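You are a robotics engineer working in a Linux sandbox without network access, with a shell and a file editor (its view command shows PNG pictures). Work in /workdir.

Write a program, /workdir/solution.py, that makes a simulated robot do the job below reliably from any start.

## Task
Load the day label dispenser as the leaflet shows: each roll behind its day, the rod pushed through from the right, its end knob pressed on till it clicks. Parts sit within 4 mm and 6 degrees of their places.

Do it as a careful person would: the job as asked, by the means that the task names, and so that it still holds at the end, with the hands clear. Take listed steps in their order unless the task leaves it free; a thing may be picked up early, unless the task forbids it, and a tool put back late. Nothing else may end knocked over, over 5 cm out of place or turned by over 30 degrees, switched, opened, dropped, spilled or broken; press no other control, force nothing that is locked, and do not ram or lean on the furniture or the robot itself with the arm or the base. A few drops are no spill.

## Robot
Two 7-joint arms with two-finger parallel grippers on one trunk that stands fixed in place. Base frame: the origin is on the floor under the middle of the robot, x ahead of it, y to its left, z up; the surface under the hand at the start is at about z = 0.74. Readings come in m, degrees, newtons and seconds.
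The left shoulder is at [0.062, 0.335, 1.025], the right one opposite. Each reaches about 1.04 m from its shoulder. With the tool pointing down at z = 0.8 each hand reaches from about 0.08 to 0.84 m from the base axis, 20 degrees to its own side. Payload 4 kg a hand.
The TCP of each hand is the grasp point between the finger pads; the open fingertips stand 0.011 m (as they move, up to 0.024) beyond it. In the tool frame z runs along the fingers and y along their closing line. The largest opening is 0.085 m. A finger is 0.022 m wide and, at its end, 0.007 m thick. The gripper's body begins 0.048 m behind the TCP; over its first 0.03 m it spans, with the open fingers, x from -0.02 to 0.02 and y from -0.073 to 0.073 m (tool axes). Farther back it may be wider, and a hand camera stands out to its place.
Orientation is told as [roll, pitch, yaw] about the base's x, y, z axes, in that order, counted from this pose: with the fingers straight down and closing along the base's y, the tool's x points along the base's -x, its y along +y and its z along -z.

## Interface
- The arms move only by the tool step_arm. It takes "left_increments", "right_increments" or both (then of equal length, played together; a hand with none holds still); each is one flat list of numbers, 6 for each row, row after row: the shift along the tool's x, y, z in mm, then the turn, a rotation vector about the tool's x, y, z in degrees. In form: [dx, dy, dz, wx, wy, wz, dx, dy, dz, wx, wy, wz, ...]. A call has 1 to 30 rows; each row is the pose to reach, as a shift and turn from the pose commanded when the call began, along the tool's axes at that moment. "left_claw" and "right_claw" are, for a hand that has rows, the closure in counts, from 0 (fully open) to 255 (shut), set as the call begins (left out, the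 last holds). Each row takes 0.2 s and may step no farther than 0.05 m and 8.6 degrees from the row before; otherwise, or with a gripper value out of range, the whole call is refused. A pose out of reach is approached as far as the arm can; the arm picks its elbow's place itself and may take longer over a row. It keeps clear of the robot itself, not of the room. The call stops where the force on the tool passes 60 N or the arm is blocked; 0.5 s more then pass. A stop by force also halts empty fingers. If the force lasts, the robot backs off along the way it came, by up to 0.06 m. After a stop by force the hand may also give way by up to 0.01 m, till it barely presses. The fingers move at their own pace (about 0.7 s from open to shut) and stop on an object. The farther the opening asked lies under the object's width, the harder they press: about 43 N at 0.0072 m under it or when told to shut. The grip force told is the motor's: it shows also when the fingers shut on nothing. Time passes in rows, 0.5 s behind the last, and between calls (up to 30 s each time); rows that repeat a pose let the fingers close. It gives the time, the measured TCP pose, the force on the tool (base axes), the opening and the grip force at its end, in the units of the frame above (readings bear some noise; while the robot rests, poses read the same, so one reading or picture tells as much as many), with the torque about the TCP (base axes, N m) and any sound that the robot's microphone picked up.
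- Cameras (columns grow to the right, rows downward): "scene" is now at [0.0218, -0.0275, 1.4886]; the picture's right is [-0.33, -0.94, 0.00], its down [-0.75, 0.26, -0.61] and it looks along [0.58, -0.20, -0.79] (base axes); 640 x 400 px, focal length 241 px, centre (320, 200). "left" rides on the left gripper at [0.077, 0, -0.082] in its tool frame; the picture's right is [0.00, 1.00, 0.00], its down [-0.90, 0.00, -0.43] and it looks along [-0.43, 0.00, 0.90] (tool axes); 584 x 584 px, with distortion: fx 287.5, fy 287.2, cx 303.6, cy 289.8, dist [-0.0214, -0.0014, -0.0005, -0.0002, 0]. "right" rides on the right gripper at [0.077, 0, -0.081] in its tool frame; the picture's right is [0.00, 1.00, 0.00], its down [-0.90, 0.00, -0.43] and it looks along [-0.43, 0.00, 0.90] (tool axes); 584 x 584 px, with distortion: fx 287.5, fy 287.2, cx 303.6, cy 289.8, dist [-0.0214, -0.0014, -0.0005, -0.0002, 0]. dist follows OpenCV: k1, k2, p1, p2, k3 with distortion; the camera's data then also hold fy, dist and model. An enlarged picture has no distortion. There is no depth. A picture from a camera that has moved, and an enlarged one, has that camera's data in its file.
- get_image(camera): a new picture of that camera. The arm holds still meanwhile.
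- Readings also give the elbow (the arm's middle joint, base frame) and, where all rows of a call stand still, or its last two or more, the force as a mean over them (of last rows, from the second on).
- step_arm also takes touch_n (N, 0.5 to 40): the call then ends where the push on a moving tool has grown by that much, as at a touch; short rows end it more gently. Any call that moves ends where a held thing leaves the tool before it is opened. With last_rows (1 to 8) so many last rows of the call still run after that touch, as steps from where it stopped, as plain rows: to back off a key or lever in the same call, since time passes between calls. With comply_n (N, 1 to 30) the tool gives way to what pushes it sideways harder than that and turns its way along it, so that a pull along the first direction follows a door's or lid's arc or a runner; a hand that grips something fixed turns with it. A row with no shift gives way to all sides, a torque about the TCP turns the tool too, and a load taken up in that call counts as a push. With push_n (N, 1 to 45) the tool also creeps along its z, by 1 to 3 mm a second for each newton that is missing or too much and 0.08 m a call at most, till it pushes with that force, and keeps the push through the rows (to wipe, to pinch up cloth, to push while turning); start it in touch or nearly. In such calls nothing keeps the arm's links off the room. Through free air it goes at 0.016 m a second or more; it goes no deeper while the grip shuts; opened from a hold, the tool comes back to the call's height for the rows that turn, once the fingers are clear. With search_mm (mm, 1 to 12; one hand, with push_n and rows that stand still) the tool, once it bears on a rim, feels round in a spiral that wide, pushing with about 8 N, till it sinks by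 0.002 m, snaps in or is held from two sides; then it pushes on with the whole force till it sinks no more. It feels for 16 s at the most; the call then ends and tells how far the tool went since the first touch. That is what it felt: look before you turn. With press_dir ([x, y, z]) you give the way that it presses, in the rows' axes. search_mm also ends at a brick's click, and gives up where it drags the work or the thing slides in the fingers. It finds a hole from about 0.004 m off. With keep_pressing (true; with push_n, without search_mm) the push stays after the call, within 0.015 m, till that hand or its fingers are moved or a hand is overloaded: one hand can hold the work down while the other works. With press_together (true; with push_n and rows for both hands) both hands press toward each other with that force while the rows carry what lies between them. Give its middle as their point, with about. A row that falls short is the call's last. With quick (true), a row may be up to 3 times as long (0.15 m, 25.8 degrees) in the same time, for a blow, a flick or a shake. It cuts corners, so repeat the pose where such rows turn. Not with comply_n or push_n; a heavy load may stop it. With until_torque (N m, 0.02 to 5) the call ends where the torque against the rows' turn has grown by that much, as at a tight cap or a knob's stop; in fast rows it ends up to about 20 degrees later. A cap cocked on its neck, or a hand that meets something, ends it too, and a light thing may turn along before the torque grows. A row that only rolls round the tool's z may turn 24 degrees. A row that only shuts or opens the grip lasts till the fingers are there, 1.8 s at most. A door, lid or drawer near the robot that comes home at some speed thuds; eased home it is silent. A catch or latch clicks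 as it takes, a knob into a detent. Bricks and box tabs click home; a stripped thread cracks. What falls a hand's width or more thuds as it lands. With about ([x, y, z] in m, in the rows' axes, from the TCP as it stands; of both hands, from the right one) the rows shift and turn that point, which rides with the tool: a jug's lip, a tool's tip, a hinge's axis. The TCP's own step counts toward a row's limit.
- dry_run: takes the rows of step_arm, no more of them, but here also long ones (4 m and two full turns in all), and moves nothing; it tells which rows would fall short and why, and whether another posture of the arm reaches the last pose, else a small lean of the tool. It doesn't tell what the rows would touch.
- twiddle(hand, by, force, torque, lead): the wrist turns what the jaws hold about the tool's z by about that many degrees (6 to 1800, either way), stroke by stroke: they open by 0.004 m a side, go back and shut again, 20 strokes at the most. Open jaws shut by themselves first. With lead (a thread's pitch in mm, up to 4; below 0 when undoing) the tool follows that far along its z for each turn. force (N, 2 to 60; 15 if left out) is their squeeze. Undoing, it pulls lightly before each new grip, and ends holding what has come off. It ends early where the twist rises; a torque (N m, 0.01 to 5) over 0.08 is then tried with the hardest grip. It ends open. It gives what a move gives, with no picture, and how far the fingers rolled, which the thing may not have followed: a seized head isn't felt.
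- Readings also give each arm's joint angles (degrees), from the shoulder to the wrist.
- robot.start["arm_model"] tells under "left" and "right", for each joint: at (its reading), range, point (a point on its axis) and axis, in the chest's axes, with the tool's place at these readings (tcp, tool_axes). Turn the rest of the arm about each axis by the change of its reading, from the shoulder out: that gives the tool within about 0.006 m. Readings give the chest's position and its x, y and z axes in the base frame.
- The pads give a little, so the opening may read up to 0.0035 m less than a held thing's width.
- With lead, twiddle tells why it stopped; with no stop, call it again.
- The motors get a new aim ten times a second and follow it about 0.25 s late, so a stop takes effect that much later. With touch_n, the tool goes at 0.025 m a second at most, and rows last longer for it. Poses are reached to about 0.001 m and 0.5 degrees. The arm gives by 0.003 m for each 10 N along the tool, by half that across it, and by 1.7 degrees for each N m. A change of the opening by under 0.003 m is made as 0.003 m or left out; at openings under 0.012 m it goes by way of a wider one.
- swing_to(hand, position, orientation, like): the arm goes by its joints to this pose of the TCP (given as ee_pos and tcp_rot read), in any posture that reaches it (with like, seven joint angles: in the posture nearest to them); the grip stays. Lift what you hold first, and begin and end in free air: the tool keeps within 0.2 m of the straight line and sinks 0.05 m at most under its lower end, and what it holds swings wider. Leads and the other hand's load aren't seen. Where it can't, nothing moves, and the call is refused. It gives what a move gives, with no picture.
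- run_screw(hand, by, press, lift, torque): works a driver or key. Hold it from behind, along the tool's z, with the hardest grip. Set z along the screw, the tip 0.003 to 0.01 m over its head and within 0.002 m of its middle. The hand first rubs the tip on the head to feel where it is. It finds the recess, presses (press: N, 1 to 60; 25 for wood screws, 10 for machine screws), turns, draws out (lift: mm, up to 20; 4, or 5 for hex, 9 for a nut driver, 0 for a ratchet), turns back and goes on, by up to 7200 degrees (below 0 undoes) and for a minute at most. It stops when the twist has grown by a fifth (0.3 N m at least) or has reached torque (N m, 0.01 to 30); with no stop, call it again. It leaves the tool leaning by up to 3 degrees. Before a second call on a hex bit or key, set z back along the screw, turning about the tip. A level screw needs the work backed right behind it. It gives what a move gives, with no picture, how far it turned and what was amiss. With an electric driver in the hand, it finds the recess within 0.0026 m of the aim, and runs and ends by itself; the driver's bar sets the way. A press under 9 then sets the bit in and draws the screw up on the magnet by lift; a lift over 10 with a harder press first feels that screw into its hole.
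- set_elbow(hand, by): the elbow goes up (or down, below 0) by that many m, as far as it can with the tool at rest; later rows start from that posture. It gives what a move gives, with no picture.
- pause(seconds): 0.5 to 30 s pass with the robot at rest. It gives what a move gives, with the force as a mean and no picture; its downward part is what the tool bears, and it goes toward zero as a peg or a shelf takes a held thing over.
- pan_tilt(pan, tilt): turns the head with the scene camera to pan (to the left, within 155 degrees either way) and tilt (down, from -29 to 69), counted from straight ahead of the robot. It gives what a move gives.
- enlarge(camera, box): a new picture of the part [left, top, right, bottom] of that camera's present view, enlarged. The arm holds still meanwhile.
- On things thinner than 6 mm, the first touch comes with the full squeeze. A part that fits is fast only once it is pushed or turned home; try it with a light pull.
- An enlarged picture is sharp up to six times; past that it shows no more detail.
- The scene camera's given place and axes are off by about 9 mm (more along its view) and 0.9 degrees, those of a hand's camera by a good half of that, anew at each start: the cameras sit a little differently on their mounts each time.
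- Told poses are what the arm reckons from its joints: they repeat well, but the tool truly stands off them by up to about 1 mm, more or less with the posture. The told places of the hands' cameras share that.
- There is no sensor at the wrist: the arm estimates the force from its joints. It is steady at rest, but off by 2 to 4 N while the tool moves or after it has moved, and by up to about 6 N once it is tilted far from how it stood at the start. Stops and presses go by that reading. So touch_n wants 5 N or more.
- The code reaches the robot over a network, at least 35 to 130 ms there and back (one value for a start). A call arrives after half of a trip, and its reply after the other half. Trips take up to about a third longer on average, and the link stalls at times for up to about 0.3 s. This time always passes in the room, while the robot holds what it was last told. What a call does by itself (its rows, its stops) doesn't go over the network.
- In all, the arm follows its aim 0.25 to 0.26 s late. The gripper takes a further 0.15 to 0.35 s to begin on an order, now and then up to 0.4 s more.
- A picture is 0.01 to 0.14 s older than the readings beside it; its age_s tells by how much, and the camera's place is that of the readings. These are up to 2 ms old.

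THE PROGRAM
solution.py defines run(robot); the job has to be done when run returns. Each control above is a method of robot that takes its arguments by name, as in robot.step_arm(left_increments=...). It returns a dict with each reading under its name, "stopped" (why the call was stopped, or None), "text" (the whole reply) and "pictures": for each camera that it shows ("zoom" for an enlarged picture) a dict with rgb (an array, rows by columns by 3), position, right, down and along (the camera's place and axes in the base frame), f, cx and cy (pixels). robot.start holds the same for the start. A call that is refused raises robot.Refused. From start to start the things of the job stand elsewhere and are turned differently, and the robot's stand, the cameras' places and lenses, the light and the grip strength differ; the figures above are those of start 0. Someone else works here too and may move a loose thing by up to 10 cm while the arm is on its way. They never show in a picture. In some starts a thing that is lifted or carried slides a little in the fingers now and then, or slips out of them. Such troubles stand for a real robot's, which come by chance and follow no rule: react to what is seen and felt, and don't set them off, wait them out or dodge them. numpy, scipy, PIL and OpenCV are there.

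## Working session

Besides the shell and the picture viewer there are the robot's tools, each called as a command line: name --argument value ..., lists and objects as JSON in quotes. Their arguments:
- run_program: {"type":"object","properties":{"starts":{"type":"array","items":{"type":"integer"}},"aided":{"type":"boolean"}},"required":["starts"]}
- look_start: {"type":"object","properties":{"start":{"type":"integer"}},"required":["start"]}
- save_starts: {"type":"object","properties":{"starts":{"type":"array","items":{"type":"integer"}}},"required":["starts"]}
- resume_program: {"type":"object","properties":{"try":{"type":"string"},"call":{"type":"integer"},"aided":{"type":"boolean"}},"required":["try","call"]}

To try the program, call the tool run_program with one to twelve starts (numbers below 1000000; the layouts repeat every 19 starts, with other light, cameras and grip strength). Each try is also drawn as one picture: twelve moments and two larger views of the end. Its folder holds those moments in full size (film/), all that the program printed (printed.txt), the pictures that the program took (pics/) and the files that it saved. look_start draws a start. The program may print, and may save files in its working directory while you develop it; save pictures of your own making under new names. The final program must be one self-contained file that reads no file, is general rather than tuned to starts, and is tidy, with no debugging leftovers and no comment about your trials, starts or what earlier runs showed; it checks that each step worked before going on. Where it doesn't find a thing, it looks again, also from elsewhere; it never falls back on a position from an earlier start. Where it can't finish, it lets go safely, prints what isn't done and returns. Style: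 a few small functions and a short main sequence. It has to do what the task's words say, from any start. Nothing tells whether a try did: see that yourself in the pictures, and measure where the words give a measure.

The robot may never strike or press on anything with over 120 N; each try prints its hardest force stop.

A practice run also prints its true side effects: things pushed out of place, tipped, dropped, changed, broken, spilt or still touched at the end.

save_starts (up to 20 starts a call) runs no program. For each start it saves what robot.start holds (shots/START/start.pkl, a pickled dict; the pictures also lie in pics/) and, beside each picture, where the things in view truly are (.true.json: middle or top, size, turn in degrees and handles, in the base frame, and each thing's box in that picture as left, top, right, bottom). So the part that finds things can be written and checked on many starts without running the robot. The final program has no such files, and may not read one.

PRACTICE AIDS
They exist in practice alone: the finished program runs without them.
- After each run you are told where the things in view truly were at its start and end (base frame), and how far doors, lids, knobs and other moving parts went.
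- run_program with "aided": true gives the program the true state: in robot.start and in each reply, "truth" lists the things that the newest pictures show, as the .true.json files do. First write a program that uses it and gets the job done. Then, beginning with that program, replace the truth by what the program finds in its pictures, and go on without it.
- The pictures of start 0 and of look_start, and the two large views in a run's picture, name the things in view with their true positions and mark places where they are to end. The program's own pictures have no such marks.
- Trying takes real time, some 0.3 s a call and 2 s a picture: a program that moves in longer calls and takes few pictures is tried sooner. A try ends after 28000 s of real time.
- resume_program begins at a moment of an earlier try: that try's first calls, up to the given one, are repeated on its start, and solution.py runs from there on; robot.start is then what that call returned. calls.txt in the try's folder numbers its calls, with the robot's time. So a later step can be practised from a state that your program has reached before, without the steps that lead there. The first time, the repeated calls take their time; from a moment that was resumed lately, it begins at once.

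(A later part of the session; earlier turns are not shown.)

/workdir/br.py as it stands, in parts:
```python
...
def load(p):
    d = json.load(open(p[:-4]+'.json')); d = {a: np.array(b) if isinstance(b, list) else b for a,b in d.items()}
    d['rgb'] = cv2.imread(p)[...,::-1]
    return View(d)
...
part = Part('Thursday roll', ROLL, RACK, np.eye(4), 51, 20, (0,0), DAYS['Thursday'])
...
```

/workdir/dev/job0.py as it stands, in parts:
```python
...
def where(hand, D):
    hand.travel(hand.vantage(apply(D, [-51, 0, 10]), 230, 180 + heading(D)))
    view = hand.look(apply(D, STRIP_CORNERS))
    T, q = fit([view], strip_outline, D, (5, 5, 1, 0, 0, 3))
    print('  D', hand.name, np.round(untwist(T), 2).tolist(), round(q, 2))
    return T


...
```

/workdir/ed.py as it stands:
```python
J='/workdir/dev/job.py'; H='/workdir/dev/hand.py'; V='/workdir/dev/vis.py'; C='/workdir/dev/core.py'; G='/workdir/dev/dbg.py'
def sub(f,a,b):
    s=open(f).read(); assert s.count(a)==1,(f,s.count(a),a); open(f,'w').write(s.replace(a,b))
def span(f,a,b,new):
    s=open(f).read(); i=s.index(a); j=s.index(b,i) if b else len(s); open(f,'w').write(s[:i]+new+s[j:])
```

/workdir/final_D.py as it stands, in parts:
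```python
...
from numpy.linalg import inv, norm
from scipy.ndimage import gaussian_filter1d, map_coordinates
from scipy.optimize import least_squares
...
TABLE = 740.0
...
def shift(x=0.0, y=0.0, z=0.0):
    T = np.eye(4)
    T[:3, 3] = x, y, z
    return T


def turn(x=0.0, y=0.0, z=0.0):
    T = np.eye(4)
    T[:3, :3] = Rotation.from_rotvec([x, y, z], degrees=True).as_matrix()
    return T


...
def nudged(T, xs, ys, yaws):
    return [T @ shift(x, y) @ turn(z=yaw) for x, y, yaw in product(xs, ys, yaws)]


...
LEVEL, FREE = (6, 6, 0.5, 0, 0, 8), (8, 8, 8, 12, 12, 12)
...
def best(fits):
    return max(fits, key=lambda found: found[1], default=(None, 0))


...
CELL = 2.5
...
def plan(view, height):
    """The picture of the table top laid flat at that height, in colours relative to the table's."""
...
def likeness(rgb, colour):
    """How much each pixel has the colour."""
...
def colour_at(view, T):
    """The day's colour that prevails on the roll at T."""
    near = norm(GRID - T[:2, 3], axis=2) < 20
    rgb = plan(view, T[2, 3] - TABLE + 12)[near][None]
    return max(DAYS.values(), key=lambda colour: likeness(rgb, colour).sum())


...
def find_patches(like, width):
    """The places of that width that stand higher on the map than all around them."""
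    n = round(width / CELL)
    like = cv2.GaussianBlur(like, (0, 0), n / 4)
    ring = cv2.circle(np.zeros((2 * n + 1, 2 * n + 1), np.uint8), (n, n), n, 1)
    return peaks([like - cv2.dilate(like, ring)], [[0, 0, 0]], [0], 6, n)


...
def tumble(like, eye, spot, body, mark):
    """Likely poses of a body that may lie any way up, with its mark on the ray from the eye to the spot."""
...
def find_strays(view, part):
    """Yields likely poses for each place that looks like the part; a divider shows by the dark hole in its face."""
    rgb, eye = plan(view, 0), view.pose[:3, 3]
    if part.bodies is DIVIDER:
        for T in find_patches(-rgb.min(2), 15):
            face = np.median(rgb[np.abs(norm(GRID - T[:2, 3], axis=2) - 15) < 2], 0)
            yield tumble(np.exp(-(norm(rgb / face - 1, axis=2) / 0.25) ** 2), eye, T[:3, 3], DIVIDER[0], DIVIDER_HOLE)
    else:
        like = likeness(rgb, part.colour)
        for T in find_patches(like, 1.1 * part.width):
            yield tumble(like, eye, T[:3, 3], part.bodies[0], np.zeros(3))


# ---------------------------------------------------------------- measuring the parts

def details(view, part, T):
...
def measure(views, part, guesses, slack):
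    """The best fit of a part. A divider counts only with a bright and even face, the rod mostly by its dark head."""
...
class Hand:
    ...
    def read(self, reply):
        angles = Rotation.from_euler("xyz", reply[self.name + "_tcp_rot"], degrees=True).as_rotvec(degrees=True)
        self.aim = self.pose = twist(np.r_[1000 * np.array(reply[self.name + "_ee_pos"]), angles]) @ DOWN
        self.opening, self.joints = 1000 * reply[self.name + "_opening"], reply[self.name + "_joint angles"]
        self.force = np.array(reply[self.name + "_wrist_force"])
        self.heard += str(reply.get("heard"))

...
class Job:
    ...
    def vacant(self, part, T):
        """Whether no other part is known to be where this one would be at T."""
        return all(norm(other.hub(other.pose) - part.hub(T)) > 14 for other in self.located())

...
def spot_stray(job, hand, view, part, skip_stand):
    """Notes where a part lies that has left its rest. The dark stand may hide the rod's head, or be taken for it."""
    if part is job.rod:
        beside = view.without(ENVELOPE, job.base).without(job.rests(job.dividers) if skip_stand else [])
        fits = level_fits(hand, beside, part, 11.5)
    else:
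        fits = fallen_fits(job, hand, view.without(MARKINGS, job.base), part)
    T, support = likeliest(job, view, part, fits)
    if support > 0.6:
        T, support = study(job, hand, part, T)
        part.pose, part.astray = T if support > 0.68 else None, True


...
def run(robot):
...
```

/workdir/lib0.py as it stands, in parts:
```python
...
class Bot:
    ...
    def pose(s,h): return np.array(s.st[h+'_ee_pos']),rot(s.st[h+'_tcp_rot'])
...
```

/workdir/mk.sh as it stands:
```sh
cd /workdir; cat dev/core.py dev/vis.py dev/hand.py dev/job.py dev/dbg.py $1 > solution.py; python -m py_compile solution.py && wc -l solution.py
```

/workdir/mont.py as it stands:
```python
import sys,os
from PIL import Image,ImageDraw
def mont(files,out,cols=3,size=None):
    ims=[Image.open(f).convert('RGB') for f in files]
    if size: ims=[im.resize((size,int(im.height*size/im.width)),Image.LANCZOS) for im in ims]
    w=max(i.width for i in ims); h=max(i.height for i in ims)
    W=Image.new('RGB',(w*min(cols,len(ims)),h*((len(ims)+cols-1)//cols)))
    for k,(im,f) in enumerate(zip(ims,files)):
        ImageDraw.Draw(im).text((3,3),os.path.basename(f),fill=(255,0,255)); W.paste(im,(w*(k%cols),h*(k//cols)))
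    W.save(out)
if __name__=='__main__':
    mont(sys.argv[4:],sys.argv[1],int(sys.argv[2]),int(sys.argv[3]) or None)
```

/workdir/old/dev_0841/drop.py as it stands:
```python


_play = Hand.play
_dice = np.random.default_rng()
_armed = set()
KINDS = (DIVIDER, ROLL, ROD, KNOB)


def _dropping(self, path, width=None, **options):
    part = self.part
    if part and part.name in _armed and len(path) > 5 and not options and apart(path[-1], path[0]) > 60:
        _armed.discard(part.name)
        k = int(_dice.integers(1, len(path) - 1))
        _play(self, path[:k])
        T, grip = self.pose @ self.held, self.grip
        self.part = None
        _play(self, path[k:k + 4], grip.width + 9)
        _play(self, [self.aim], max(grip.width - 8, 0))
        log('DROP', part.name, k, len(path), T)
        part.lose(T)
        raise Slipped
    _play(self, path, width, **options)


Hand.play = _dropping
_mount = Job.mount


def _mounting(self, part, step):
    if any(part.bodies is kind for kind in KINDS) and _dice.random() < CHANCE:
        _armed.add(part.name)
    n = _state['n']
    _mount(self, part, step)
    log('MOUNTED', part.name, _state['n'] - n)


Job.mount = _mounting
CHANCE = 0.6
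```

```bash
cd /workdir; cat > br2.py <<'EOF'
exec(open('br.py').read().split("for ov, zs")[0])
def flat(eye, T):
    return shift(*eye + (T[:3, 3] - eye) * (eye[2] - TABLE - 12) / (eye[2] - T[2, 3])) @ turn(x=90)
for ov, zs in ('354_left', [355]), ('360_right',[365]), ('373_left',[374]), ('383_left',[384]), ('387_right',[388]),('397_left',[398]),('401_right',[402]), ('407_left',[408]), ('507_right',[509]):
    view = load(P+ov+'.png'); eye = view.pose[:3,3]
    like = likeness(plan(view, 0), part.colour)
    for spot in find_patches(like, 1.1*part.width):
        F = flat(eye, spot)
        if abs(F[0,3]-515)<25 and abs(F[1,3]-55)<30:
            guesses = tumble(like, eye, spot[:3, 3], part.bodies[0], np.zeros(3))
            close = load(P+f'{zs[0]}_zoom.png')
            print(ov, 'spot', F[:2,3], round(measure(close, part, [F], FREE)[1],2), 'tumbles', [round(float(measure(close, part, [flat(eye,g)], FREE)[1]),2) for g in guesses[:4]], 'old', round(best(measure(close, part, [g], FREE) for g in guesses)[1],2))
            G, s = measure(close, part, nudged(shift(*F[:3,3]), (-4,0,4), (-4,0,4), [0]) @ turn(x=90), FREE)
            print('     nudged', round(s,2), G[:3,3], G[:3,1], colour_at(view, G))
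EOF
python br2.py
```

```text
354_left spot [500.12  66.93] 0.52 tumbles [0.41, 0.42, 0.41, 0.41] old 0.56
     nudged 0.45 [501.7   61.93 743.94] [ 0.07 -0.    1.  ] (21, 0.62)
360_right spot [530.79  58.04] 0.42 tumbles [0.97, 0.43, 0.95, 0.42] old 0.67
     nudged 0.73 [522.11  60.59 753.95] [ 0.17 -0.02  0.99] (21, 0.62)
373_left spot [526.05  60.23] 0.5 tumbles [1.0, 0.73, 0.53, 0.45] old 0.61
     nudged 0.5 [531.88  66.78 759.43] [0.03 0.06 1.  ] (21, 0.62)
383_left spot [508.14  62.98] 0.46 tumbles [1.0, 0.51, 0.55, 1.0] old 0.57
     nudged 0.99 [515.33  61.66 758.62] [0.18 0.05 0.98] (21, 0.62)
387_right spot [535.43  55.17] 0.49 tumbles [0.55, 0.53, 0.54, 0.52] old 0.64
     nudged 0.5 [532.17  51.08 753.45] [-0.    0.01  1.  ] (21, 0.62)
397_left spot [493.63  63.84] 0.36 tumbles [0.38, 0.4, 0.41, 0.44] old 0.59
     nudged 0.44 [501.64  64.64 760.09] [ 0.04 -0.07  1.  ] (21, 0.62)
401_right spot [532.66  51.13] 0.46 tumbles [0.46, 0.55, 0.63, 0.47] old 0.62
     nudged 0.5 [527.1   48.64 763.56] [0.04 0.08 1.  ] (21, 0.62)
407_left spot [498.49  67.14] 0.45 tumbles [0.39, 0.4, 0.41, 0.41] old 0.55
     nudged 0.46 [502.75  67.48 751.33] [ 0.09 -0.1   0.99] (21, 0.62)
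507_right spot [521.24  54.49] 0.51 tumbles [0.99, 0.93, 0.69, 0.91] old 0.61
     nudged 1.0 [520.44  57.52 762.81] [0.2  0.02 0.98] (21, 0.62)
```

```bash
cd /workdir; cat > br3.py <<'EOF'
exec(open('br.py').read().split("for ov, zs")[0])
from scipy.ndimage import binary_fill_holes
def flat(eye, T):
    return shift(*eye + (T[:3, 3] - eye) * (eye[2] - TABLE - 12) / (eye[2] - T[2, 3])) @ turn(x=90)
ims=[]
for ov, zs in ('354_left', [355]), ('360_right',[365]), ('373_left',[374]), ('383_left',[384]), ('387_right',[388]),('397_left',[398]),('401_right',[402]), ('407_left',[408]), ('507_right',[509]):
    view = load(P+ov+'.png'); eye = view.pose[:3,3]
    like0 = likeness(plan(view, 0), part.colour)
    like = np.where(binary_fill_holes(like0 > 0.3), np.maximum(like0, 0.7), like0)
    i,j = int((517-200)/CELL), int((60+720)/CELL)
    ims.append(np.vstack([cv2.resize((l[i-30:i+30,j-30:j+30]*255).astype(np.uint8),(170,170),interpolation=0) for l in (like0,like)]))
    for spot in find_patches(like, 1.1*part.width):
        F = flat(eye, spot)
        if abs(F[0,3]-515)<25 and abs(F[1,3]-55)<30:
            guesses = tumble(like, eye, spot[:3, 3], part.bodies[0], np.zeros(3))
            close = load(P+f'{zs[0]}_zoom.png')
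            print(ov, 'spot', F[:2,3], round(measure(close, part, [F], FREE)[1],2), 'tumbles', [round(float(measure(close, part, [flat(eye,g)], FREE)[1]),2) for g in guesses[:4]], 'old', round(best(measure(close, part, [g], FREE) for g in guesses)[1],2))
cv2.imwrite('/tmp/a.png', np.hstack(ims))
EOF
python br3.py
```

```text
354_left spot [517.15  62.06] 1.0 tumbles [1.0, 1.0, 1.0, 1.0] old 1.0
360_right spot [525.92  60.47] 0.96 tumbles [0.96, 0.7, 0.98, 0.55] old 0.77
373_left spot [518.76  55.37] 0.46 tumbles [1.0, 0.97, 1.0, 1.0] old 0.59
383_left spot [515.44  58.12] 0.93 tumbles [0.94, 0.93, 0.93, 0.98] old 1.0
387_right spot [535.43  55.17] 0.49 tumbles [0.53, 0.55, 0.47, 0.54] old 0.62
397_left spot [517.95  54.11] 0.36 tumbles [0.82, 0.57, 0.42, 0.98] old 0.58
401_right spot [532.66  58.42] 0.45 tumbles [0.98, 0.58, 0.35, 0.31] old 0.61
407_left spot [520.38  59.84] 0.68 tumbles [1.0, 1.0, 0.99, 1.0] old 0.64
507_right spot [518.81  59.35] 0.99 tumbles [0.98, 0.99, 0.98, 0.99] old 0.99
```

View /tmp/a.png

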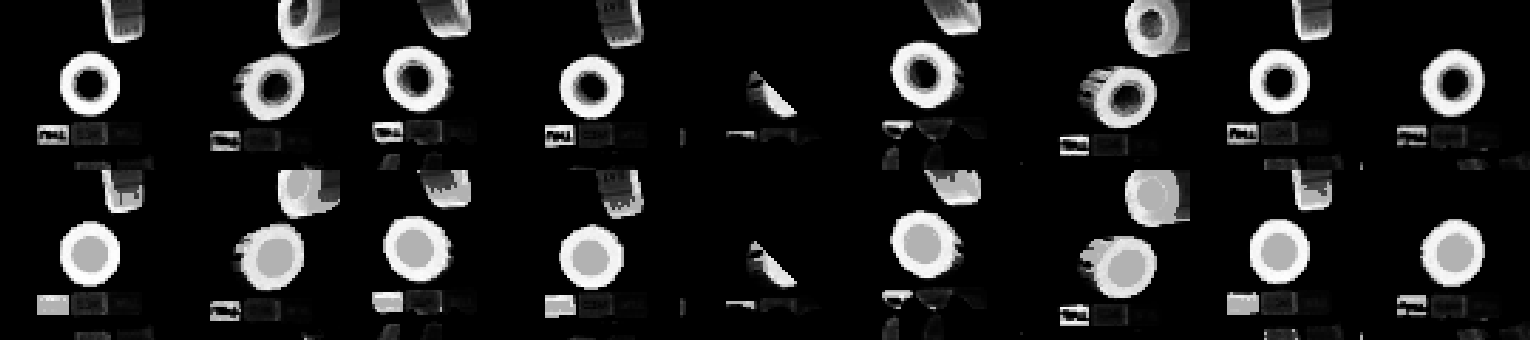

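```bash
cd /workdir; python - <<'EOF'
from ed import *
sub(C,'from scipy.ndimage import gaussian_filter1d, map_coordinates','from scipy.ndimage import binary_fill_holes, gaussian_filter1d, map_coordinates')
sub(V,'''        like = likeness(rgb, part.colour)
        for T in find_patches(like, 1.1 * part.width):
            yield tumble(like, eye, T[:3, 3], part.bodies[0], np.zeros(3))
''','''        like = likeness(rgb, part.colour)
        like = np.max([like] + [level * binary_fill_holes(like > level) for level in (0.3, 0.5, 0.7)], 0)
        for T in find_patches(like, 1.1 * part.width):
            poses = tumble(like, eye, T[:3, 3], part.bodies[0], np.zeros(3))
            flat = [shift(*eye + ray * (TABLE + 12 - eye[2]) / ray[2]) @ turn(x=90) for ray in poses[:4, :3, 3] - eye]
            yield [*poses, *flat]
''')
sub(J,'''        part.pose, part.astray = T if support > 0.68 else None, True
''','''        part.pose, part.astray = T if support > 0.68 and job.vacant(part, T) else None, True
''')
EOF
cat dev/t3.py; cat dev/drop.py; sed -n 300,314p runs/069_start4019/calls.txt
```

```text
def run(robot):
    job = Job(robot)
    for hand in job.hands:
        hand.unwind()
    seek_dispenser(job)
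    for hand in job.hands:
        calibrate(job, hand.alone())
    d = job.dividers
    slots = [(603, -193), (597, -277), (595, -319), (592, -361), (589, -403), (600, -235)]
    for part, (x, y) in zip(d, slots):
        part.pose = part.home = shift(x, y, TABLE + 74) @ turn(z=-4)
    job.rod.pose = job.rod.home = shift(690, -436, 767)
    d[0].pose = job.base @ d[0].seat
    job.waiting.remove(d[0])
    d[1].lose()
    try:
        if ONLY_LOOK:
            hand, view = next(overlook(job, d[1].seen))
            spot_stray(job, hand, view, d[1], 0)
            log('result', d[1].pose is not None)
        else:
            install_all(job, [d[1], d[5]], load)
    except Unfinished as reason:
        let_go(job)
        print(reason)
    for hand in job.hands:
        hand.park()


ONLY_LOOK = False


_play = Hand.play
_dice = np.random.default_rng()
_armed = set()


def _dropping(self, path, width=None, **options):
    part = self.part
    if part and part.name in _armed and len(path) > 5 and not options and apart(path[-1], path[0]) > 60:
        _armed.discard(part.name)
        k = min(int(_dice.integers(1, 19)), len(path))
        _play(self, path[:k])
        T, grip = self.pose @ self.held, self.grip
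        self.part = None
        _play(self, path[k:k + 4] or [self.aim], grip.width + 9)
        _play(self, [self.aim], max(grip.width - 8, 0))
        log('DROP', part.name, k, len(path), T)
        part.pose = T
        raise Slipped
    _play(self, path, width, **options)


Hand.play = _dropping
_mount = install


def _mounting(self, part, step):
    if part.name not in _state and _dice.random() < CHANCE['d' if part.bodies is DIVIDER else 'r' if part.bodies is ROLL else part.name]:
        _armed.add(part.name)
    _state[part.name] = n = _state['n']
    try:
        _mount(self, part, step)
        log('MOUNTED', part.name, _state['n'] - n)
    except Unfinished as e:
        log('GAVEUP', part.name, _state['n'] - n, e)
        raise


install = _mounting
CHANCE = dict(d=0.25, r=0.3, rod=0.5, knob=0.4)
300 522.6 s enlarge
301 524.1 s step_arm
302 526.3 s step_arm
303 528.2 s step_arm
304 529.5 s step_arm
305 532.3 s step_arm
306 536.1 s step_arm
307 536.3 s enlarge
308 541.8 s step_arm
309 547.4 s step_arm
310 547.5 s enlarge
311 553.2 s step_arm
312 556.4 s step_arm
313 556.5 s get_image
314 557.0 s enlarge
```

```bash
cd /workdir; sed -i 's/^CHANCE = .*/CHANCE = dict(d=0.12, r=0.45, rod=0.25, knob=0.5)/' dev/drop.py; sh mk.sh dev/drop.py
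```

```text
1761 solution.py
```

run_program --starts '[4019,4011,4014,4016,4023,4018]' --aided true

```text
start 4019: the program ran to its end; ended at 961 s after 534 calls; force stops 0; side effects: none; picture: runs/070_start4019/film.png
truly, at the start (base frame, m): label dispenser middle [0.605, 0.03, 0.768], turned -88.0 degrees; roll divider middle [0.603, -0.193, 0.786], turned -94.0 degrees; roll divider middle [0.6, -0.235, 0.786], turned -94.0 degrees; roll divider middle [0.597, -0.277, 0.786], turned -94.0 degrees; roll divider middle [0.595, -0.319, 0.786], turned -94.0 degrees; roll divider middle [0.592, -0.361, 0.786], turned -94.0 degrees; roll divider middle [0.589, -0.403, 0.786], turned -94.0 degrees; monday label roll middle [0.452, 0.142, 0.773], turned -86.0 degrees; tuesday label roll middle [0.479, -0.024, 0.773], turned -86.0 degrees; wednesday label roll middle [0.425, 0.307, 0.773], turned -86.0 degrees; thursday label roll middle [0.47, 0.031, 0.773], turned -86.0 degrees; friday label roll middle [0.434, 0.252, 0.773], turned -86.0 degrees; saturday label roll middle [0.461, 0.086, 0.773], turned -86.0 degrees; sunday label roll middle [0.443, 0.197, 0.773], turned -86.0 degrees; dispenser rod middle [0.69, -0.316, 0.767], turned -180.0 degrees; end knob middle [0.571, 0.254, 0.76], turned -26.0 degrees
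truly, at the end (base frame, m): label dispenser middle [0.605, 0.031, 0.768], turned -88.0 degrees; roll divider middle [0.612, 0.109, 0.788], turned -88.0 degrees; roll divider middle [0.617, -0.046, 0.788], turned -88.0 degrees; roll divider middle [0.613, 0.078, 0.788], turned -88.0 degrees; roll divider middle [0.615, 0.047, 0.788], turned -89.0 degrees; roll divider middle [0.616, -0.015, 0.788], turned -89.0 degrees; roll divider middle [0.616, 0.016, 0.788], turned -88.0 degrees; monday label roll middle [0.612, 0.124, 0.776], turned -179.0 degrees; tuesday label roll middle [0.612, 0.094, 0.776], turned -179.0 degrees; wednesday label roll middle [0.615, 0.062, 0.776], turned 1.0 degrees; thursday label roll middle [0.615, 0.031, 0.776], turned -178.0 degrees; friday label roll middle [0.616, 0.0, 0.776], turned -179.0 degrees; saturday label roll middle [0.618, -0.031, 0.776], turned -178.0 degrees; sunday label roll middle [0.615, -0.062, 0.776], turned -178.0 degrees; dispenser rod middle [0.615, 0.025, 0.777], turned -178.0 degrees; end knob middle [0.611, 0.16, 0.777], turned -178.0 degrees

start 4011: the program ran to its end; ended at 1104 s after 643 calls; force stops 0; side effects: none; picture: runs/070_start4011/film.png
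truly, at the start (base frame, m): label dispenser middle [0.608, 0.096, 0.768], turned -93.0 degrees; roll divider middle [0.534, -0.094, 0.786], turned -97.0 degrees; roll divider middle [0.528, -0.136, 0.786], turned -97.0 degrees; roll divider middle [0.523, -0.177, 0.786], turned -97.0 degrees; roll divider middle [0.517, -0.219, 0.786], turned -97.0 degrees; roll divider middle [0.512, -0.261, 0.786], turned -97.0 degrees; roll divider middle [0.506, -0.302, 0.786], turned -97.0 degrees; monday label roll middle [0.463, 0.159, 0.773], turned -87.0 degrees; tuesday label roll middle [0.459, -0.009, 0.773], turned -89.0 degrees; wednesday label roll middle [0.468, 0.327, 0.773], turned -89.0 degrees; thursday label roll middle [0.46, 0.047, 0.773], turned -89.0 degrees; friday label roll middle [0.466, 0.271, 0.773], turned -87.0 degrees; saturday label roll middle [0.462, 0.103, 0.773], turned -87.0 degrees; sunday label roll middle [0.465, 0.215, 0.773], turned -89.0 degrees; dispenser rod middle [0.729, -0.228, 0.767], turned 178.0 degrees; end knob middle [0.754, 0.254, 0.76], turned -6.0 degrees
truly, at the end (base frame, m): label dispenser middle [0.607, 0.103, 0.768], turned -93.0 degrees; roll divider middle [0.62, 0.18, 0.788], turned -92.0 degrees; roll divider middle [0.619, 0.15, 0.788], turned -93.0 degrees; roll divider middle [0.618, 0.118, 0.788], turned -93.0 degrees; roll divider middle [0.617, 0.087, 0.788], turned -93.0 degrees; roll divider middle [0.613, 0.025, 0.788], turned -92.0 degrees; roll divider middle [0.615, 0.056, 0.788], turned -93.0 degrees; monday label roll middle [0.621, 0.195, 0.775], turned 174.0 degrees; tuesday label roll middle [0.622, 0.164, 0.776], turned 177.0 degrees; wednesday label roll middle [0.618, 0.133, 0.776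], turned 177.0 degrees; thursday label roll middle [0.617, 0.102, 0.776], turned 176.0 degrees; friday label roll middle [0.616, 0.071, 0.776], turned 178.0 degrees; saturday label roll middle [0.614, 0.041, 0.776], turned 178.0 degrees; sunday label roll middle [0.614, 0.009, 0.776], turned 178.0 degrees; dispenser rod middle [0.616, 0.096, 0.777], turned 177.0 degrees; end knob middle [0.623, 0.23, 0.777], turned 177.0 degrees

start 4014: the program ran to its end; ended at 934 s after 563 calls; force stops 0; side effects: none; picture: runs/070_start4014/film.png
truly, at the start (base frame, m): label dispenser middle [0.589, 0.196, 0.768], turned -87.0 degrees; roll divider middle [0.511, -0.097, 0.786], turned -99.0 degrees; roll divider middle [0.504, -0.138, 0.786], turned -99.0 degrees; roll divider middle [0.497, -0.18, 0.786], turned -99.0 degrees; roll divider middle [0.491, -0.221, 0.786], turned -99.0 degrees; roll divider middle [0.484, -0.263, 0.786], turned -99.0 degrees; roll divider middle [0.478, -0.304, 0.786], turned -99.0 degrees; monday label roll middle [0.417, 0.234, 0.773], turned 0.0 degrees; tuesday label roll middle [0.436, 0.067, 0.773], turned 0.0 degrees; wednesday label roll middle [0.397, 0.401, 0.773], turned 0.0 degrees; thursday label roll middle [0.43, 0.123, 0.773], turned 0.0 degrees; friday label roll middle [0.404, 0.345, 0.773], turned 0.0 degrees; saturday label roll middle [0.423, 0.178, 0.773], turned 0.0 degrees; sunday label roll middle [0.41, 0.289, 0.773], turned 0.0 degrees; dispenser rod middle [0.637, -0.154, 0.767], turned 162.0 degrees; end knob middle [0.563, 0.364, 0.76], turned -35.0 degrees
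truly, at the end (base frame, m): label dispenser middle [0.591, 0.196, 0.768], turned -94.0 degrees; roll divider middle [0.607, 0.273, 0.788], turned -94.0 degrees; roll divider middle [0.604, 0.242, 0.788], turned -94.0 degrees; roll divider middle [0.602, 0.211, 0.788], turned -94.0 degrees; roll divider middle [0.6, 0.18, 0.788], turned -94.0 degrees; roll divider middle [0.597, 0.149, 0.788], turned -94.0 degrees; roll divider middle [0.596, 0.118, 0.788], turned -94.0 degrees; monday label roll middle [0.608, 0.289, 0.776], turned -4.0 degrees; tuesday label roll middle [0.606, 0.257, 0.776], turned -4.0 degrees; wednesday label roll middle [0.603, 0.225, 0.776], turned -5.0 degrees; thursday label roll middle [0.599, 0.195, 0.776], turned -4.0 degrees; friday label roll middle [0.6, 0.164, 0.776], turned 175.0 degrees; saturday label roll middle [0.597, 0.132, 0.776], turned 176.0 degrees; sunday label roll middle [0.596, 0.102, 0.776], turned 178.0 degrees; dispenser rod middle [0.6, 0.189, 0.777], turned 176.0 degrees; end knob middle [0.61, 0.323, 0.777], turned 176.0 degrees

start 4016: the program ran to its end; ended at 759 s after 461 calls; force stops 0; side effects: none; picture: runs/070_start4016/film.png
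truly, at the start (base frame, m): label dispenser middle [0.615, 0.196, 0.768], turned -111.0 degrees; roll divider middle [0.577, -0.075, 0.786], turned -79.0 degrees; roll divider middle [0.585, -0.116, 0.786], turned -79.0 degrees; roll divider middle [0.593, -0.157, 0.786], turned -79.0 degrees; roll divider middle [0.601, -0.198, 0.786], turned -79.0 degrees; roll divider middle [0.609, -0.24, 0.786], turned -79.0 degrees; roll divider middle [0.618, -0.281, 0.786], turned -79.0 degrees; monday label roll middle [0.446, 0.292, 0.773], turned -88.0 degrees; tuesday label roll middle [0.444, 0.124, 0.773], turned -88.0 degrees; wednesday label roll middle [0.448, 0.46, 0.773], turned -89.0 degrees; thursday label roll middle [0.444, 0.18, 0.773], turned -89.0 degrees; friday label roll middle [0.447, 0.404, 0.773], turned -88.0 degrees; saturday label roll middle [0.445, 0.236, 0.773], turned -88.0 degrees; sunday label roll middle [0.446, 0.348, 0.773], turned -89.0 degrees; dispenser rod middle [0.769, -0.062, 0.767], turned 176.0 degrees; end knob middle [0.638, 0.447, 0.76], turned -36.0 degrees
truly, at the end (base frame, m): label dispenser middle [0.616, 0.201, 0.768], turned -110.0 degrees; roll divider middle [0.652, 0.27, 0.788], turned -110.0 degrees; roll divider middle [0.642, 0.241, 0.788], turned -111.0 degrees; roll divider middle [0.631, 0.212, 0.788], turned -110.0 degrees; roll divider middle [0.62, 0.183, 0.788], turned -111.0 degrees; roll divider middle [0.608, 0.155, 0.788], turned -110.0 degrees; roll divider middle [0.597, 0.125, 0.788], turned -110.0 degrees; monday label roll middle [0.658, 0.285, 0.775], turned 157.0 degrees; tuesday label roll middle [0.644, 0.256, 0.776], turned -20.0 degrees; wednesday label roll middle [0.636, 0.228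, 0.776], turned -21.0 degrees; thursday label roll middle [0.626, 0.197, 0.776], turned 159.0 degrees; friday label roll middle [0.612, 0.171, 0.776], turned -20.0 degrees; saturday label roll middle [0.605, 0.138, 0.776], turned 159.0 degrees; sunday label roll middle [0.594, 0.111, 0.775], turned 157.0 degrees; dispenser rod middle [0.623, 0.192, 0.777], turned 160.0 degrees; end knob middle [0.67, 0.317, 0.777], turned -20.0 degrees

start 4023: the program ran to its end; ended at 687 s after 399 calls; force stops 0; side effects: none; picture: runs/070_start4023/film.png
truly, at the start (base frame, m): label dispenser middle [0.683, 0.002, 0.768], turned -93.0 degrees; roll divider middle [0.503, -0.115, 0.786], turned -93.0 degrees; roll divider middle [0.501, -0.157, 0.786], turned -93.0 degrees; roll divider middle [0.499, -0.199, 0.786], turned -93.0 degrees; roll divider middle [0.497, -0.24, 0.786], turned -93.0 degrees; roll divider middle [0.495, -0.282, 0.786], turned -93.0 degrees; roll divider middle [0.493, -0.324, 0.786], turned -93.0 degrees; monday label roll middle [0.504, 0.217, 0.773], turned -89.0 degrees; tuesday label roll middle [0.515, 0.049, 0.773], turned -89.0 degrees; wednesday label roll middle [0.493, 0.384, 0.773], turned -90.0 degrees; thursday label roll middle [0.511, 0.105, 0.773], turned -90.0 degrees; friday label roll middle [0.496, 0.328, 0.773], turned -89.0 degrees; saturday label roll middle [0.508, 0.161, 0.773], turned -89.0 degrees; sunday label roll middle [0.5, 0.273, 0.773], turned -90.0 degrees; dispenser rod middle [0.723, -0.268, 0.767], turned 176.0 degrees; end knob middle [0.767, 0.171, 0.76], turned 19.0 degrees
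truly, at the end (base frame, m): label dispenser middle [0.682, 0.002, 0.768], turned -92.0 degrees; roll divider middle [0.694, 0.079, 0.788], turned -92.0 degrees; roll divider middle [0.693, 0.048, 0.788], turned -92.0 degrees; roll divider middle [0.693, 0.017, 0.788], turned -92.0 degrees; roll divider middle [0.691, -0.014, 0.788], turned -92.0 degrees; roll divider middle [0.69, -0.045, 0.788], turned -92.0 degrees; roll divider middle [0.688, -0.076, 0.788], turned -92.0 degrees; monday label roll middle [0.694, 0.094, 0.776], turned -2.0 degrees; tuesday label roll middle [0.694, 0.062, 0.776], turned -2.0 degrees; wednesday label roll middle [0.693, 0.032, 0.776], turned -2.0 degrees; thursday label roll middle [0.692, 0.0, 0.776], turned -2.0 degrees; friday label roll middle [0.692, -0.03, 0.775], turned 2.0 degrees; saturday label roll middle [0.689, -0.06, 0.776], turned -3.0 degrees; sunday label roll middle [0.69, -0.092, 0.776], turned -2.0 degrees; dispenser rod middle [0.691, -0.005, 0.777], turned 178.0 degrees; end knob middle [0.696, 0.129, 0.777], turned -2.0 degrees

start 4018: the program ran to its end; ended at 805 s after 478 calls; force stops 0; side effects: none; picture: runs/070_start4018/film.png
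truly, at the start (base frame, m): label dispenser middle [0.536, 0.175, 0.768], turned -95.0 degrees; roll divider middle [0.525, 0.0, 0.786], turned -100.0 degrees; roll divider middle [0.518, -0.041, 0.786], turned -100.0 degrees; roll divider middle [0.511, -0.082, 0.786], turned -100.0 degrees; roll divider middle [0.504, -0.124, 0.786], turned -100.0 degrees; roll divider middle [0.496, -0.165, 0.786], turned -100.0 degrees; roll divider middle [0.489, -0.206, 0.786], turned -100.0 degrees; monday label roll middle [0.403, 0.267, 0.773], turned 0.0 degrees; tuesday label roll middle [0.399, 0.099, 0.773], turned 0.0 degrees; wednesday label roll middle [0.408, 0.435, 0.773], turned 0.0 degrees; thursday label roll middle [0.4, 0.155, 0.773], turned 0.0 degrees; friday label roll middle [0.407, 0.379, 0.773], turned 0.0 degrees; saturday label roll middle [0.402, 0.211, 0.773], turned 0.0 degrees; sunday label roll middle [0.405, 0.323, 0.773], turned 0.0 degrees; dispenser rod middle [0.669, -0.048, 0.767], turned 174.0 degrees; end knob middle [0.589, 0.398, 0.76], turned -2.0 degrees
truly, at the end (base frame, m): label dispenser middle [0.537, 0.181, 0.768], turned -95.0 degrees; roll divider middle [0.554, 0.258, 0.788], turned -95.0 degrees; roll divider middle [0.54, 0.104, 0.788], turned -95.0 degrees; roll divider middle [0.55, 0.227, 0.788], turned -95.0 degrees; roll divider middle [0.548, 0.196, 0.788], turned -95.0 degrees; roll divider middle [0.545, 0.165, 0.788], turned -95.0 degrees; roll divider middle [0.542, 0.134, 0.788], turned -95.0 degrees; monday label roll middle [0.469, 0.269, 0.765], turned -6.0 degrees; tuesday label roll middle [0.551, 0.243, 0.776], turned 174.0 degrees; wednesday label roll middle [0.549, 0.212, 0.776], turned -6.0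 degrees; thursday label roll middle [0.547, 0.181, 0.776], turned 175.0 degrees; friday label roll middle [0.546, 0.15, 0.776], turned 175.0 degrees; saturday label roll middle [0.542, 0.118, 0.776], turned 174.0 degrees; sunday label roll middle [0.539, 0.088, 0.775], turned 168.0 degrees; dispenser rod middle [0.546, 0.175, 0.777], turned 175.0 degrees; end knob middle [0.557, 0.308, 0.777], turned -5.0 degrees
```

```bash
cd /workdir; for d in runs/070_*; do echo "== $d $(cat $d/printed.txt)"; grep -E "DROP|GAVEUP|study|check rod|droop" $d/log.txt | cut -c1-110; grep MOUNTED $d/log.txt | awk '$NF>30{printf "%s%s:%s ", $3,$4,$NF}'; echo; done
```

```text
== runs/070_start4011 
164 DROP divider 5 6 14 [549.3 -162.8 907.2 -0.29 0.12 -6.2]
178 study divider 5 1.00 [561.3 -55.7 747.1 -109.0 10.7 17.5]
270 DROP Tuesday roll 9 26 [529.7 63.0 867.2 -0.22 -0.39 -126.8]
283 study Tuesday roll 0.99 [510.1 85.2 758.6 -90.6 42.1 -19.0]
365 DROP Friday roll 10 10 [615.0 63.2 867.7 0.00 0.00 -3.4]
424 droop 0.80 [0.02 0.62 0.18 2.0 0.00 -0.17]
427 droop 0.83 [-0.30 -0.22 1.10 -0.05 -0.00 -0.20]
442 check rod 1.00 [-0.22 0.30 0.00 0.63 0.00 0.24]
454 DROP knob 4 8 [688.6 254.3 854.7 -0.13 -0.89 -4.1]
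465 study knob 0.94 [609.4 345.8 750.0 62.6 -57.2 84.8]
520 study knob 1.00 [572.5 282.2 752.6 -123.2 115.0 18.0]
570 study knob 0.98 [568.0 309.2 753.5 16.0 -119.4 -119.3]
divider5:64 Tuesdayroll:54 rod35:35 knob200:200 
== runs/070_start4014 
275 DROP Thursday roll 12 25 [525.5 164.2 867.6 -0.24 -0.07 -96.2]
288 study Thursday roll 0.91 [485.5 166.1 752.7 45.6 99.0 98.6]
351 DROP Saturday roll 9 25 [498.5 158.9 867.9 -0.19 -0.39 -119.7]
364 study Saturday roll 0.91 [514.2 153.1 766.5 -6.6 11.1 70.6]
394 DROP Sunday roll 10 10 [592.6 101.9 868.3 -0.20 0.11 -4.1]
413 droop 0.93 [0.06 -1.5 0.62 -0.17 -0.00 -0.08]
416 droop 0.92 [0.03 -0.69 0.38 -0.10 -0.00 -0.12]
431 check rod 0.99 [-0.02 -0.03 0.00 -0.41 0.00 -0.49]
443 DROP knob 8 8 [610.7 351.2 777.7 0.21 0.19 -4.2]
450 study knob 0.94 [616.5 358.6 752.8 -81.0 -45.8 46.2]
500 study knob 0.99 [540.2 -12.2 752.4 -88.1 -20.5 20.8]
Thursdayroll:54 Saturdayroll:43 rod35:35 knob131:131 
== runs/070_start4016 
94 study divider 1 0.89 [600.7 64.9 741.5 20.8 117.0 116.1]
270 DROP Tuesday roll 9 9 [644.3 250.1 868.2 0.08 -0.12 -20.5]
283 DROP Wednesday roll 11 11 [634.4 222.1 867.9 -0.20 0.04 -20.6]
316 DROP Friday roll 9 11 [592.2 193.1 867.2 0.15 0.28 -18.1]
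349 DROP Sunday roll 11 11 [589.4 104.5 867.5 -0.16 0.23 -20.8]
363 DROP rod 8 11 [541.8 -186.7 853.5 0.01 0.09 -18.3]
371 study rod 0.87 [490.0 -188.8 750.1 4.0 20.2 -21.0]
387 study rod 0.93 [759.0 -183.9 765.6 0.16 8.5 -4.9]
402 droop 0.93 [0.59 0.74 0.34 0.02 0.00 -0.13]
405 droop 0.90 [0.58 1.9 0.16 -0.02 0.00 -0.17]
420 check rod 1.00 [0.46 -0.02 0.00 0.34 0.00 0.68]
divider1:61 rod69:69 knob40:40 
== runs/070_start4018 
212 DROP Monday roll 3 7 [439.6 268.5 867.7 0.10 0.10 -2.4]
289 DROP Friday roll 3 10 [425.2 345.1 867.6 0.30 0.20 -1.8]
302 study Friday roll 0.80 [462.1 302.2 766.3 17.6 -0.03 172.6]
313 study Friday roll 0.79 [462.0 302.6 766.8 5.2 99.6 -5.1]
324 study Friday roll 0.79 [462.1 302.3 766.7 2.8 58.0 -6.2]
423 droop 0.94 [-0.27 -0.67 0.93 -0.17 -0.00 -0.23]
426 droop 0.92 [-0.20 -0.81 0.87 -0.15 -0.00 -0.23]
441 check rod 1.00 [0.25 -0.25 0.00 0.12 0.00 -0.56]
Fridayroll:87 rod35:35 knob36:36 
== runs/070_start4019 
272 DROP Tuesday roll 8 8 [614.3 92.3 867.2 -0.10 -0.00 1.37]
286 DROP Wednesday roll 4 11 [472.5 244.7 867.4 0.19 0.11 7.2]
319 study Wednesday roll 0.88 [890.3 175.9 767.2 -12.9 -162.3 -1.8]
380 study Friday roll 0.99 [436.5 238.2 777.7 19.1 -108.2 -18.0]
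456 droop 0.88 [0.94 -0.33 0.40 -0.12 0.00 -0.03]
459 droop 0.93 [1.13 0.31 0.42 -0.07 0.00 0.02]
474 check rod 1.00 [0.07 0.40 0.00 -0.12 0.00 0.30]
486 DROP knob 4 8 [590.2 220.2 853.9 0.01 0.10 -12.3]
493 study knob 0.84 [588.6 177.2 752.6 179.2 12.6 4.2]
divider4:66 Wednesdayroll:64 Fridayroll:41 rod35:35 knob59:59 
== runs/070_start4023 
198 DROP Monday roll 7 9 [664.3 115.4 867.7 0.10 0.10 -1.39]
339 droop 0.71 [-0.24 -1.24 1.46 1.7 -0.00 0.13]
342 droop 0.83 [0.12 -1.9 2.3 -0.40 -0.00 -0.24]
357 check rod 0.95 [-0.20 0.08 0.00 0.60 0.00 0.40]
rod35:35 knob41:41 
```

```bash
cd /workdir; awk '$1>=200 && $1<=350' runs/070_start4018/log.txt | cut -c1-170 | grep -v "^[0-9]* \(reach\|grip\|hop\|strip\|sight\)" | head -70; python - <<'EOF'
import glob, subprocess
ps = [p for p in sorted(glob.glob('runs/070_start4018/pics/*.png')) if 228 <= int(p.split('/')[-1][:3]) <= 262]
print([p.split('/')[-1] for p in ps])
subprocess.run(['python','mont.py','/tmp/a.png','4','380']+ps[:8])
EOF
```

```text
200 check divider 6 0.97 [0.55 0.11 -0.10 0.01 0.00 0.40]
200 MOUNTED divider 6 20
200 choose Monday roll False [left 51 4.2] [401.0 267.2 773.3 0.00 0.00 -1.35]
205 hover Monday roll left 51 4.2 1.00 [401.7 267.8 774.7 0.00 0.00 -1.41] [0.68 0.59 1.36 0.00 0.00 -0.07]
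212 DROP Monday roll 3 7 [439.6 268.5 867.7 0.10 0.10 -2.4]
214 check Monday roll 0.96 [-0.70 0.79 0.00 -0.72 -0.00 0.04]
214 print 0.10
217 check Monday roll 0.71 [-0.44 1.13 0.00 1.24 0.00 -1.19]
217 print 0.67
217 MOUNTED Monday roll 17
217 choose Tuesday roll False [left 51 4.8] [396.9 98.9 773.4 0.00 0.00 -1.6]
222 hover Tuesday roll left 51 4.8 1.00 [397.5 100.4 774.5 0.00 0.00 178.6] [-0.54 -1.5 1.16 0.00 0.00 0.16]
229 held Tuesday roll 0.99 50.8 [-0.47 0.35 1.05 0.01 0.00 -0.03]
238 check Tuesday roll 0.91 [-1.04 -0.20 0.00 0.36 -0.00 -0.48]
238 print 1.09
238 MOUNTED Tuesday roll 21
238 choose Wednesday roll False [left 51 4.3] [405.4 435.6 772.6 0.00 0.00 -1.34]
242 hover Wednesday roll left 51 4.3 1.00 [406.5 434.8 774.7 0.00 0.00 -1.43] [1.14 -0.77 2.1 0.00 0.00 -0.09]
249 held Wednesday roll 1.00 50.8 [0.22 0.43 -0.41 0.22 -0.00 0.07]
258 check Wednesday roll 0.98 [-0.48 0.15 0.00 -1.48 -0.00 -0.06]
258 print 1.37
258 MOUNTED Wednesday roll 20
258 choose Thursday roll False [left 51 4.5] [398.2 154.9 773.0 0.00 0.00 -1.47]
262 hover Thursday roll left 51 4.5 0.94 [398.6 155.9 774.7 0.00 0.00 -1.43] [0.39 1.03 1.7 0.00 0.00 0.04]
269 held Thursday roll 0.99 50.8 [-0.74 -0.30 0.24 0.30 0.00 0.01]
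278 check Thursday roll 0.96 [-1.49 0.15 0.00 -1.03 0.00 -0.79]
278 print 1.45
278 MOUNTED Thursday roll 20
278 choose Friday roll False [left 51 4.2] [404.4 379.1 773.7 0.00 0.00 -1.44]
282 hover Friday roll left 51 4.2 1.00 [405.0 378.9 774.9 0.00 0.00 -1.44] [0.53 -0.27 1.23 0.00 0.00 -0.00]
289 DROP Friday roll 3 10 [425.2 345.1 867.6 0.30 0.20 -1.8]
291 check Friday roll 0.91 [-0.77 0.87 0.00 -0.57 -0.00 -0.57]
291 print 0.08
294 check Friday roll 0.79 [-0.08 -2.1 0.00 3.6 -0.00 0.26]
294 print 0.16
298 spot Friday roll 0.89 [462.2 299.4 756.1 -1.5 -12.0 -3.8]
302 study Friday roll 0.80 [462.1 302.2 766.3 17.6 -0.03 172.6]
302 choose Friday roll True [left 24.0 130.3] [462.1 302.2 766.3 17.6 -0.03 172.6]
309 spot Friday roll 1.00 [461.2 302.4 763.3 4.8 79.2 -5.5]
313 study Friday roll 0.79 [462.0 302.6 766.8 5.2 99.6 -5.1]
313 choose Friday roll True [left 51 137.4] [462.0 302.6 766.8 5.2 99.6 -5.1]
320 spot Friday roll 0.99 [461.5 302.4 763.8 1.6 25.5 -6.6]
324 study Friday roll 0.79 [462.1 302.3 766.7 2.8 58.0 -6.2]
324 choose Friday roll True [left 51 140.6] [462.1 302.3 766.7 2.8 58.0 -6.2]
331 held Friday roll 0.99 49.6 [0.19 -0.72 -0.79 -0.06 1.43 1.5]
331 pass [190.3 51 False]
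341 held Friday roll 1.00 51.7 [-0.41 -0.72 1.06 0.07 -0.51 0.13]
341 pass [90.6 51 True]
['231_zoom.png', '235_zoom.png', '237_zoom.png', '246_zoom.png', '250_zoom.png', '253_zoom.png', '255_zoom.png', '262_zoom.png']
```

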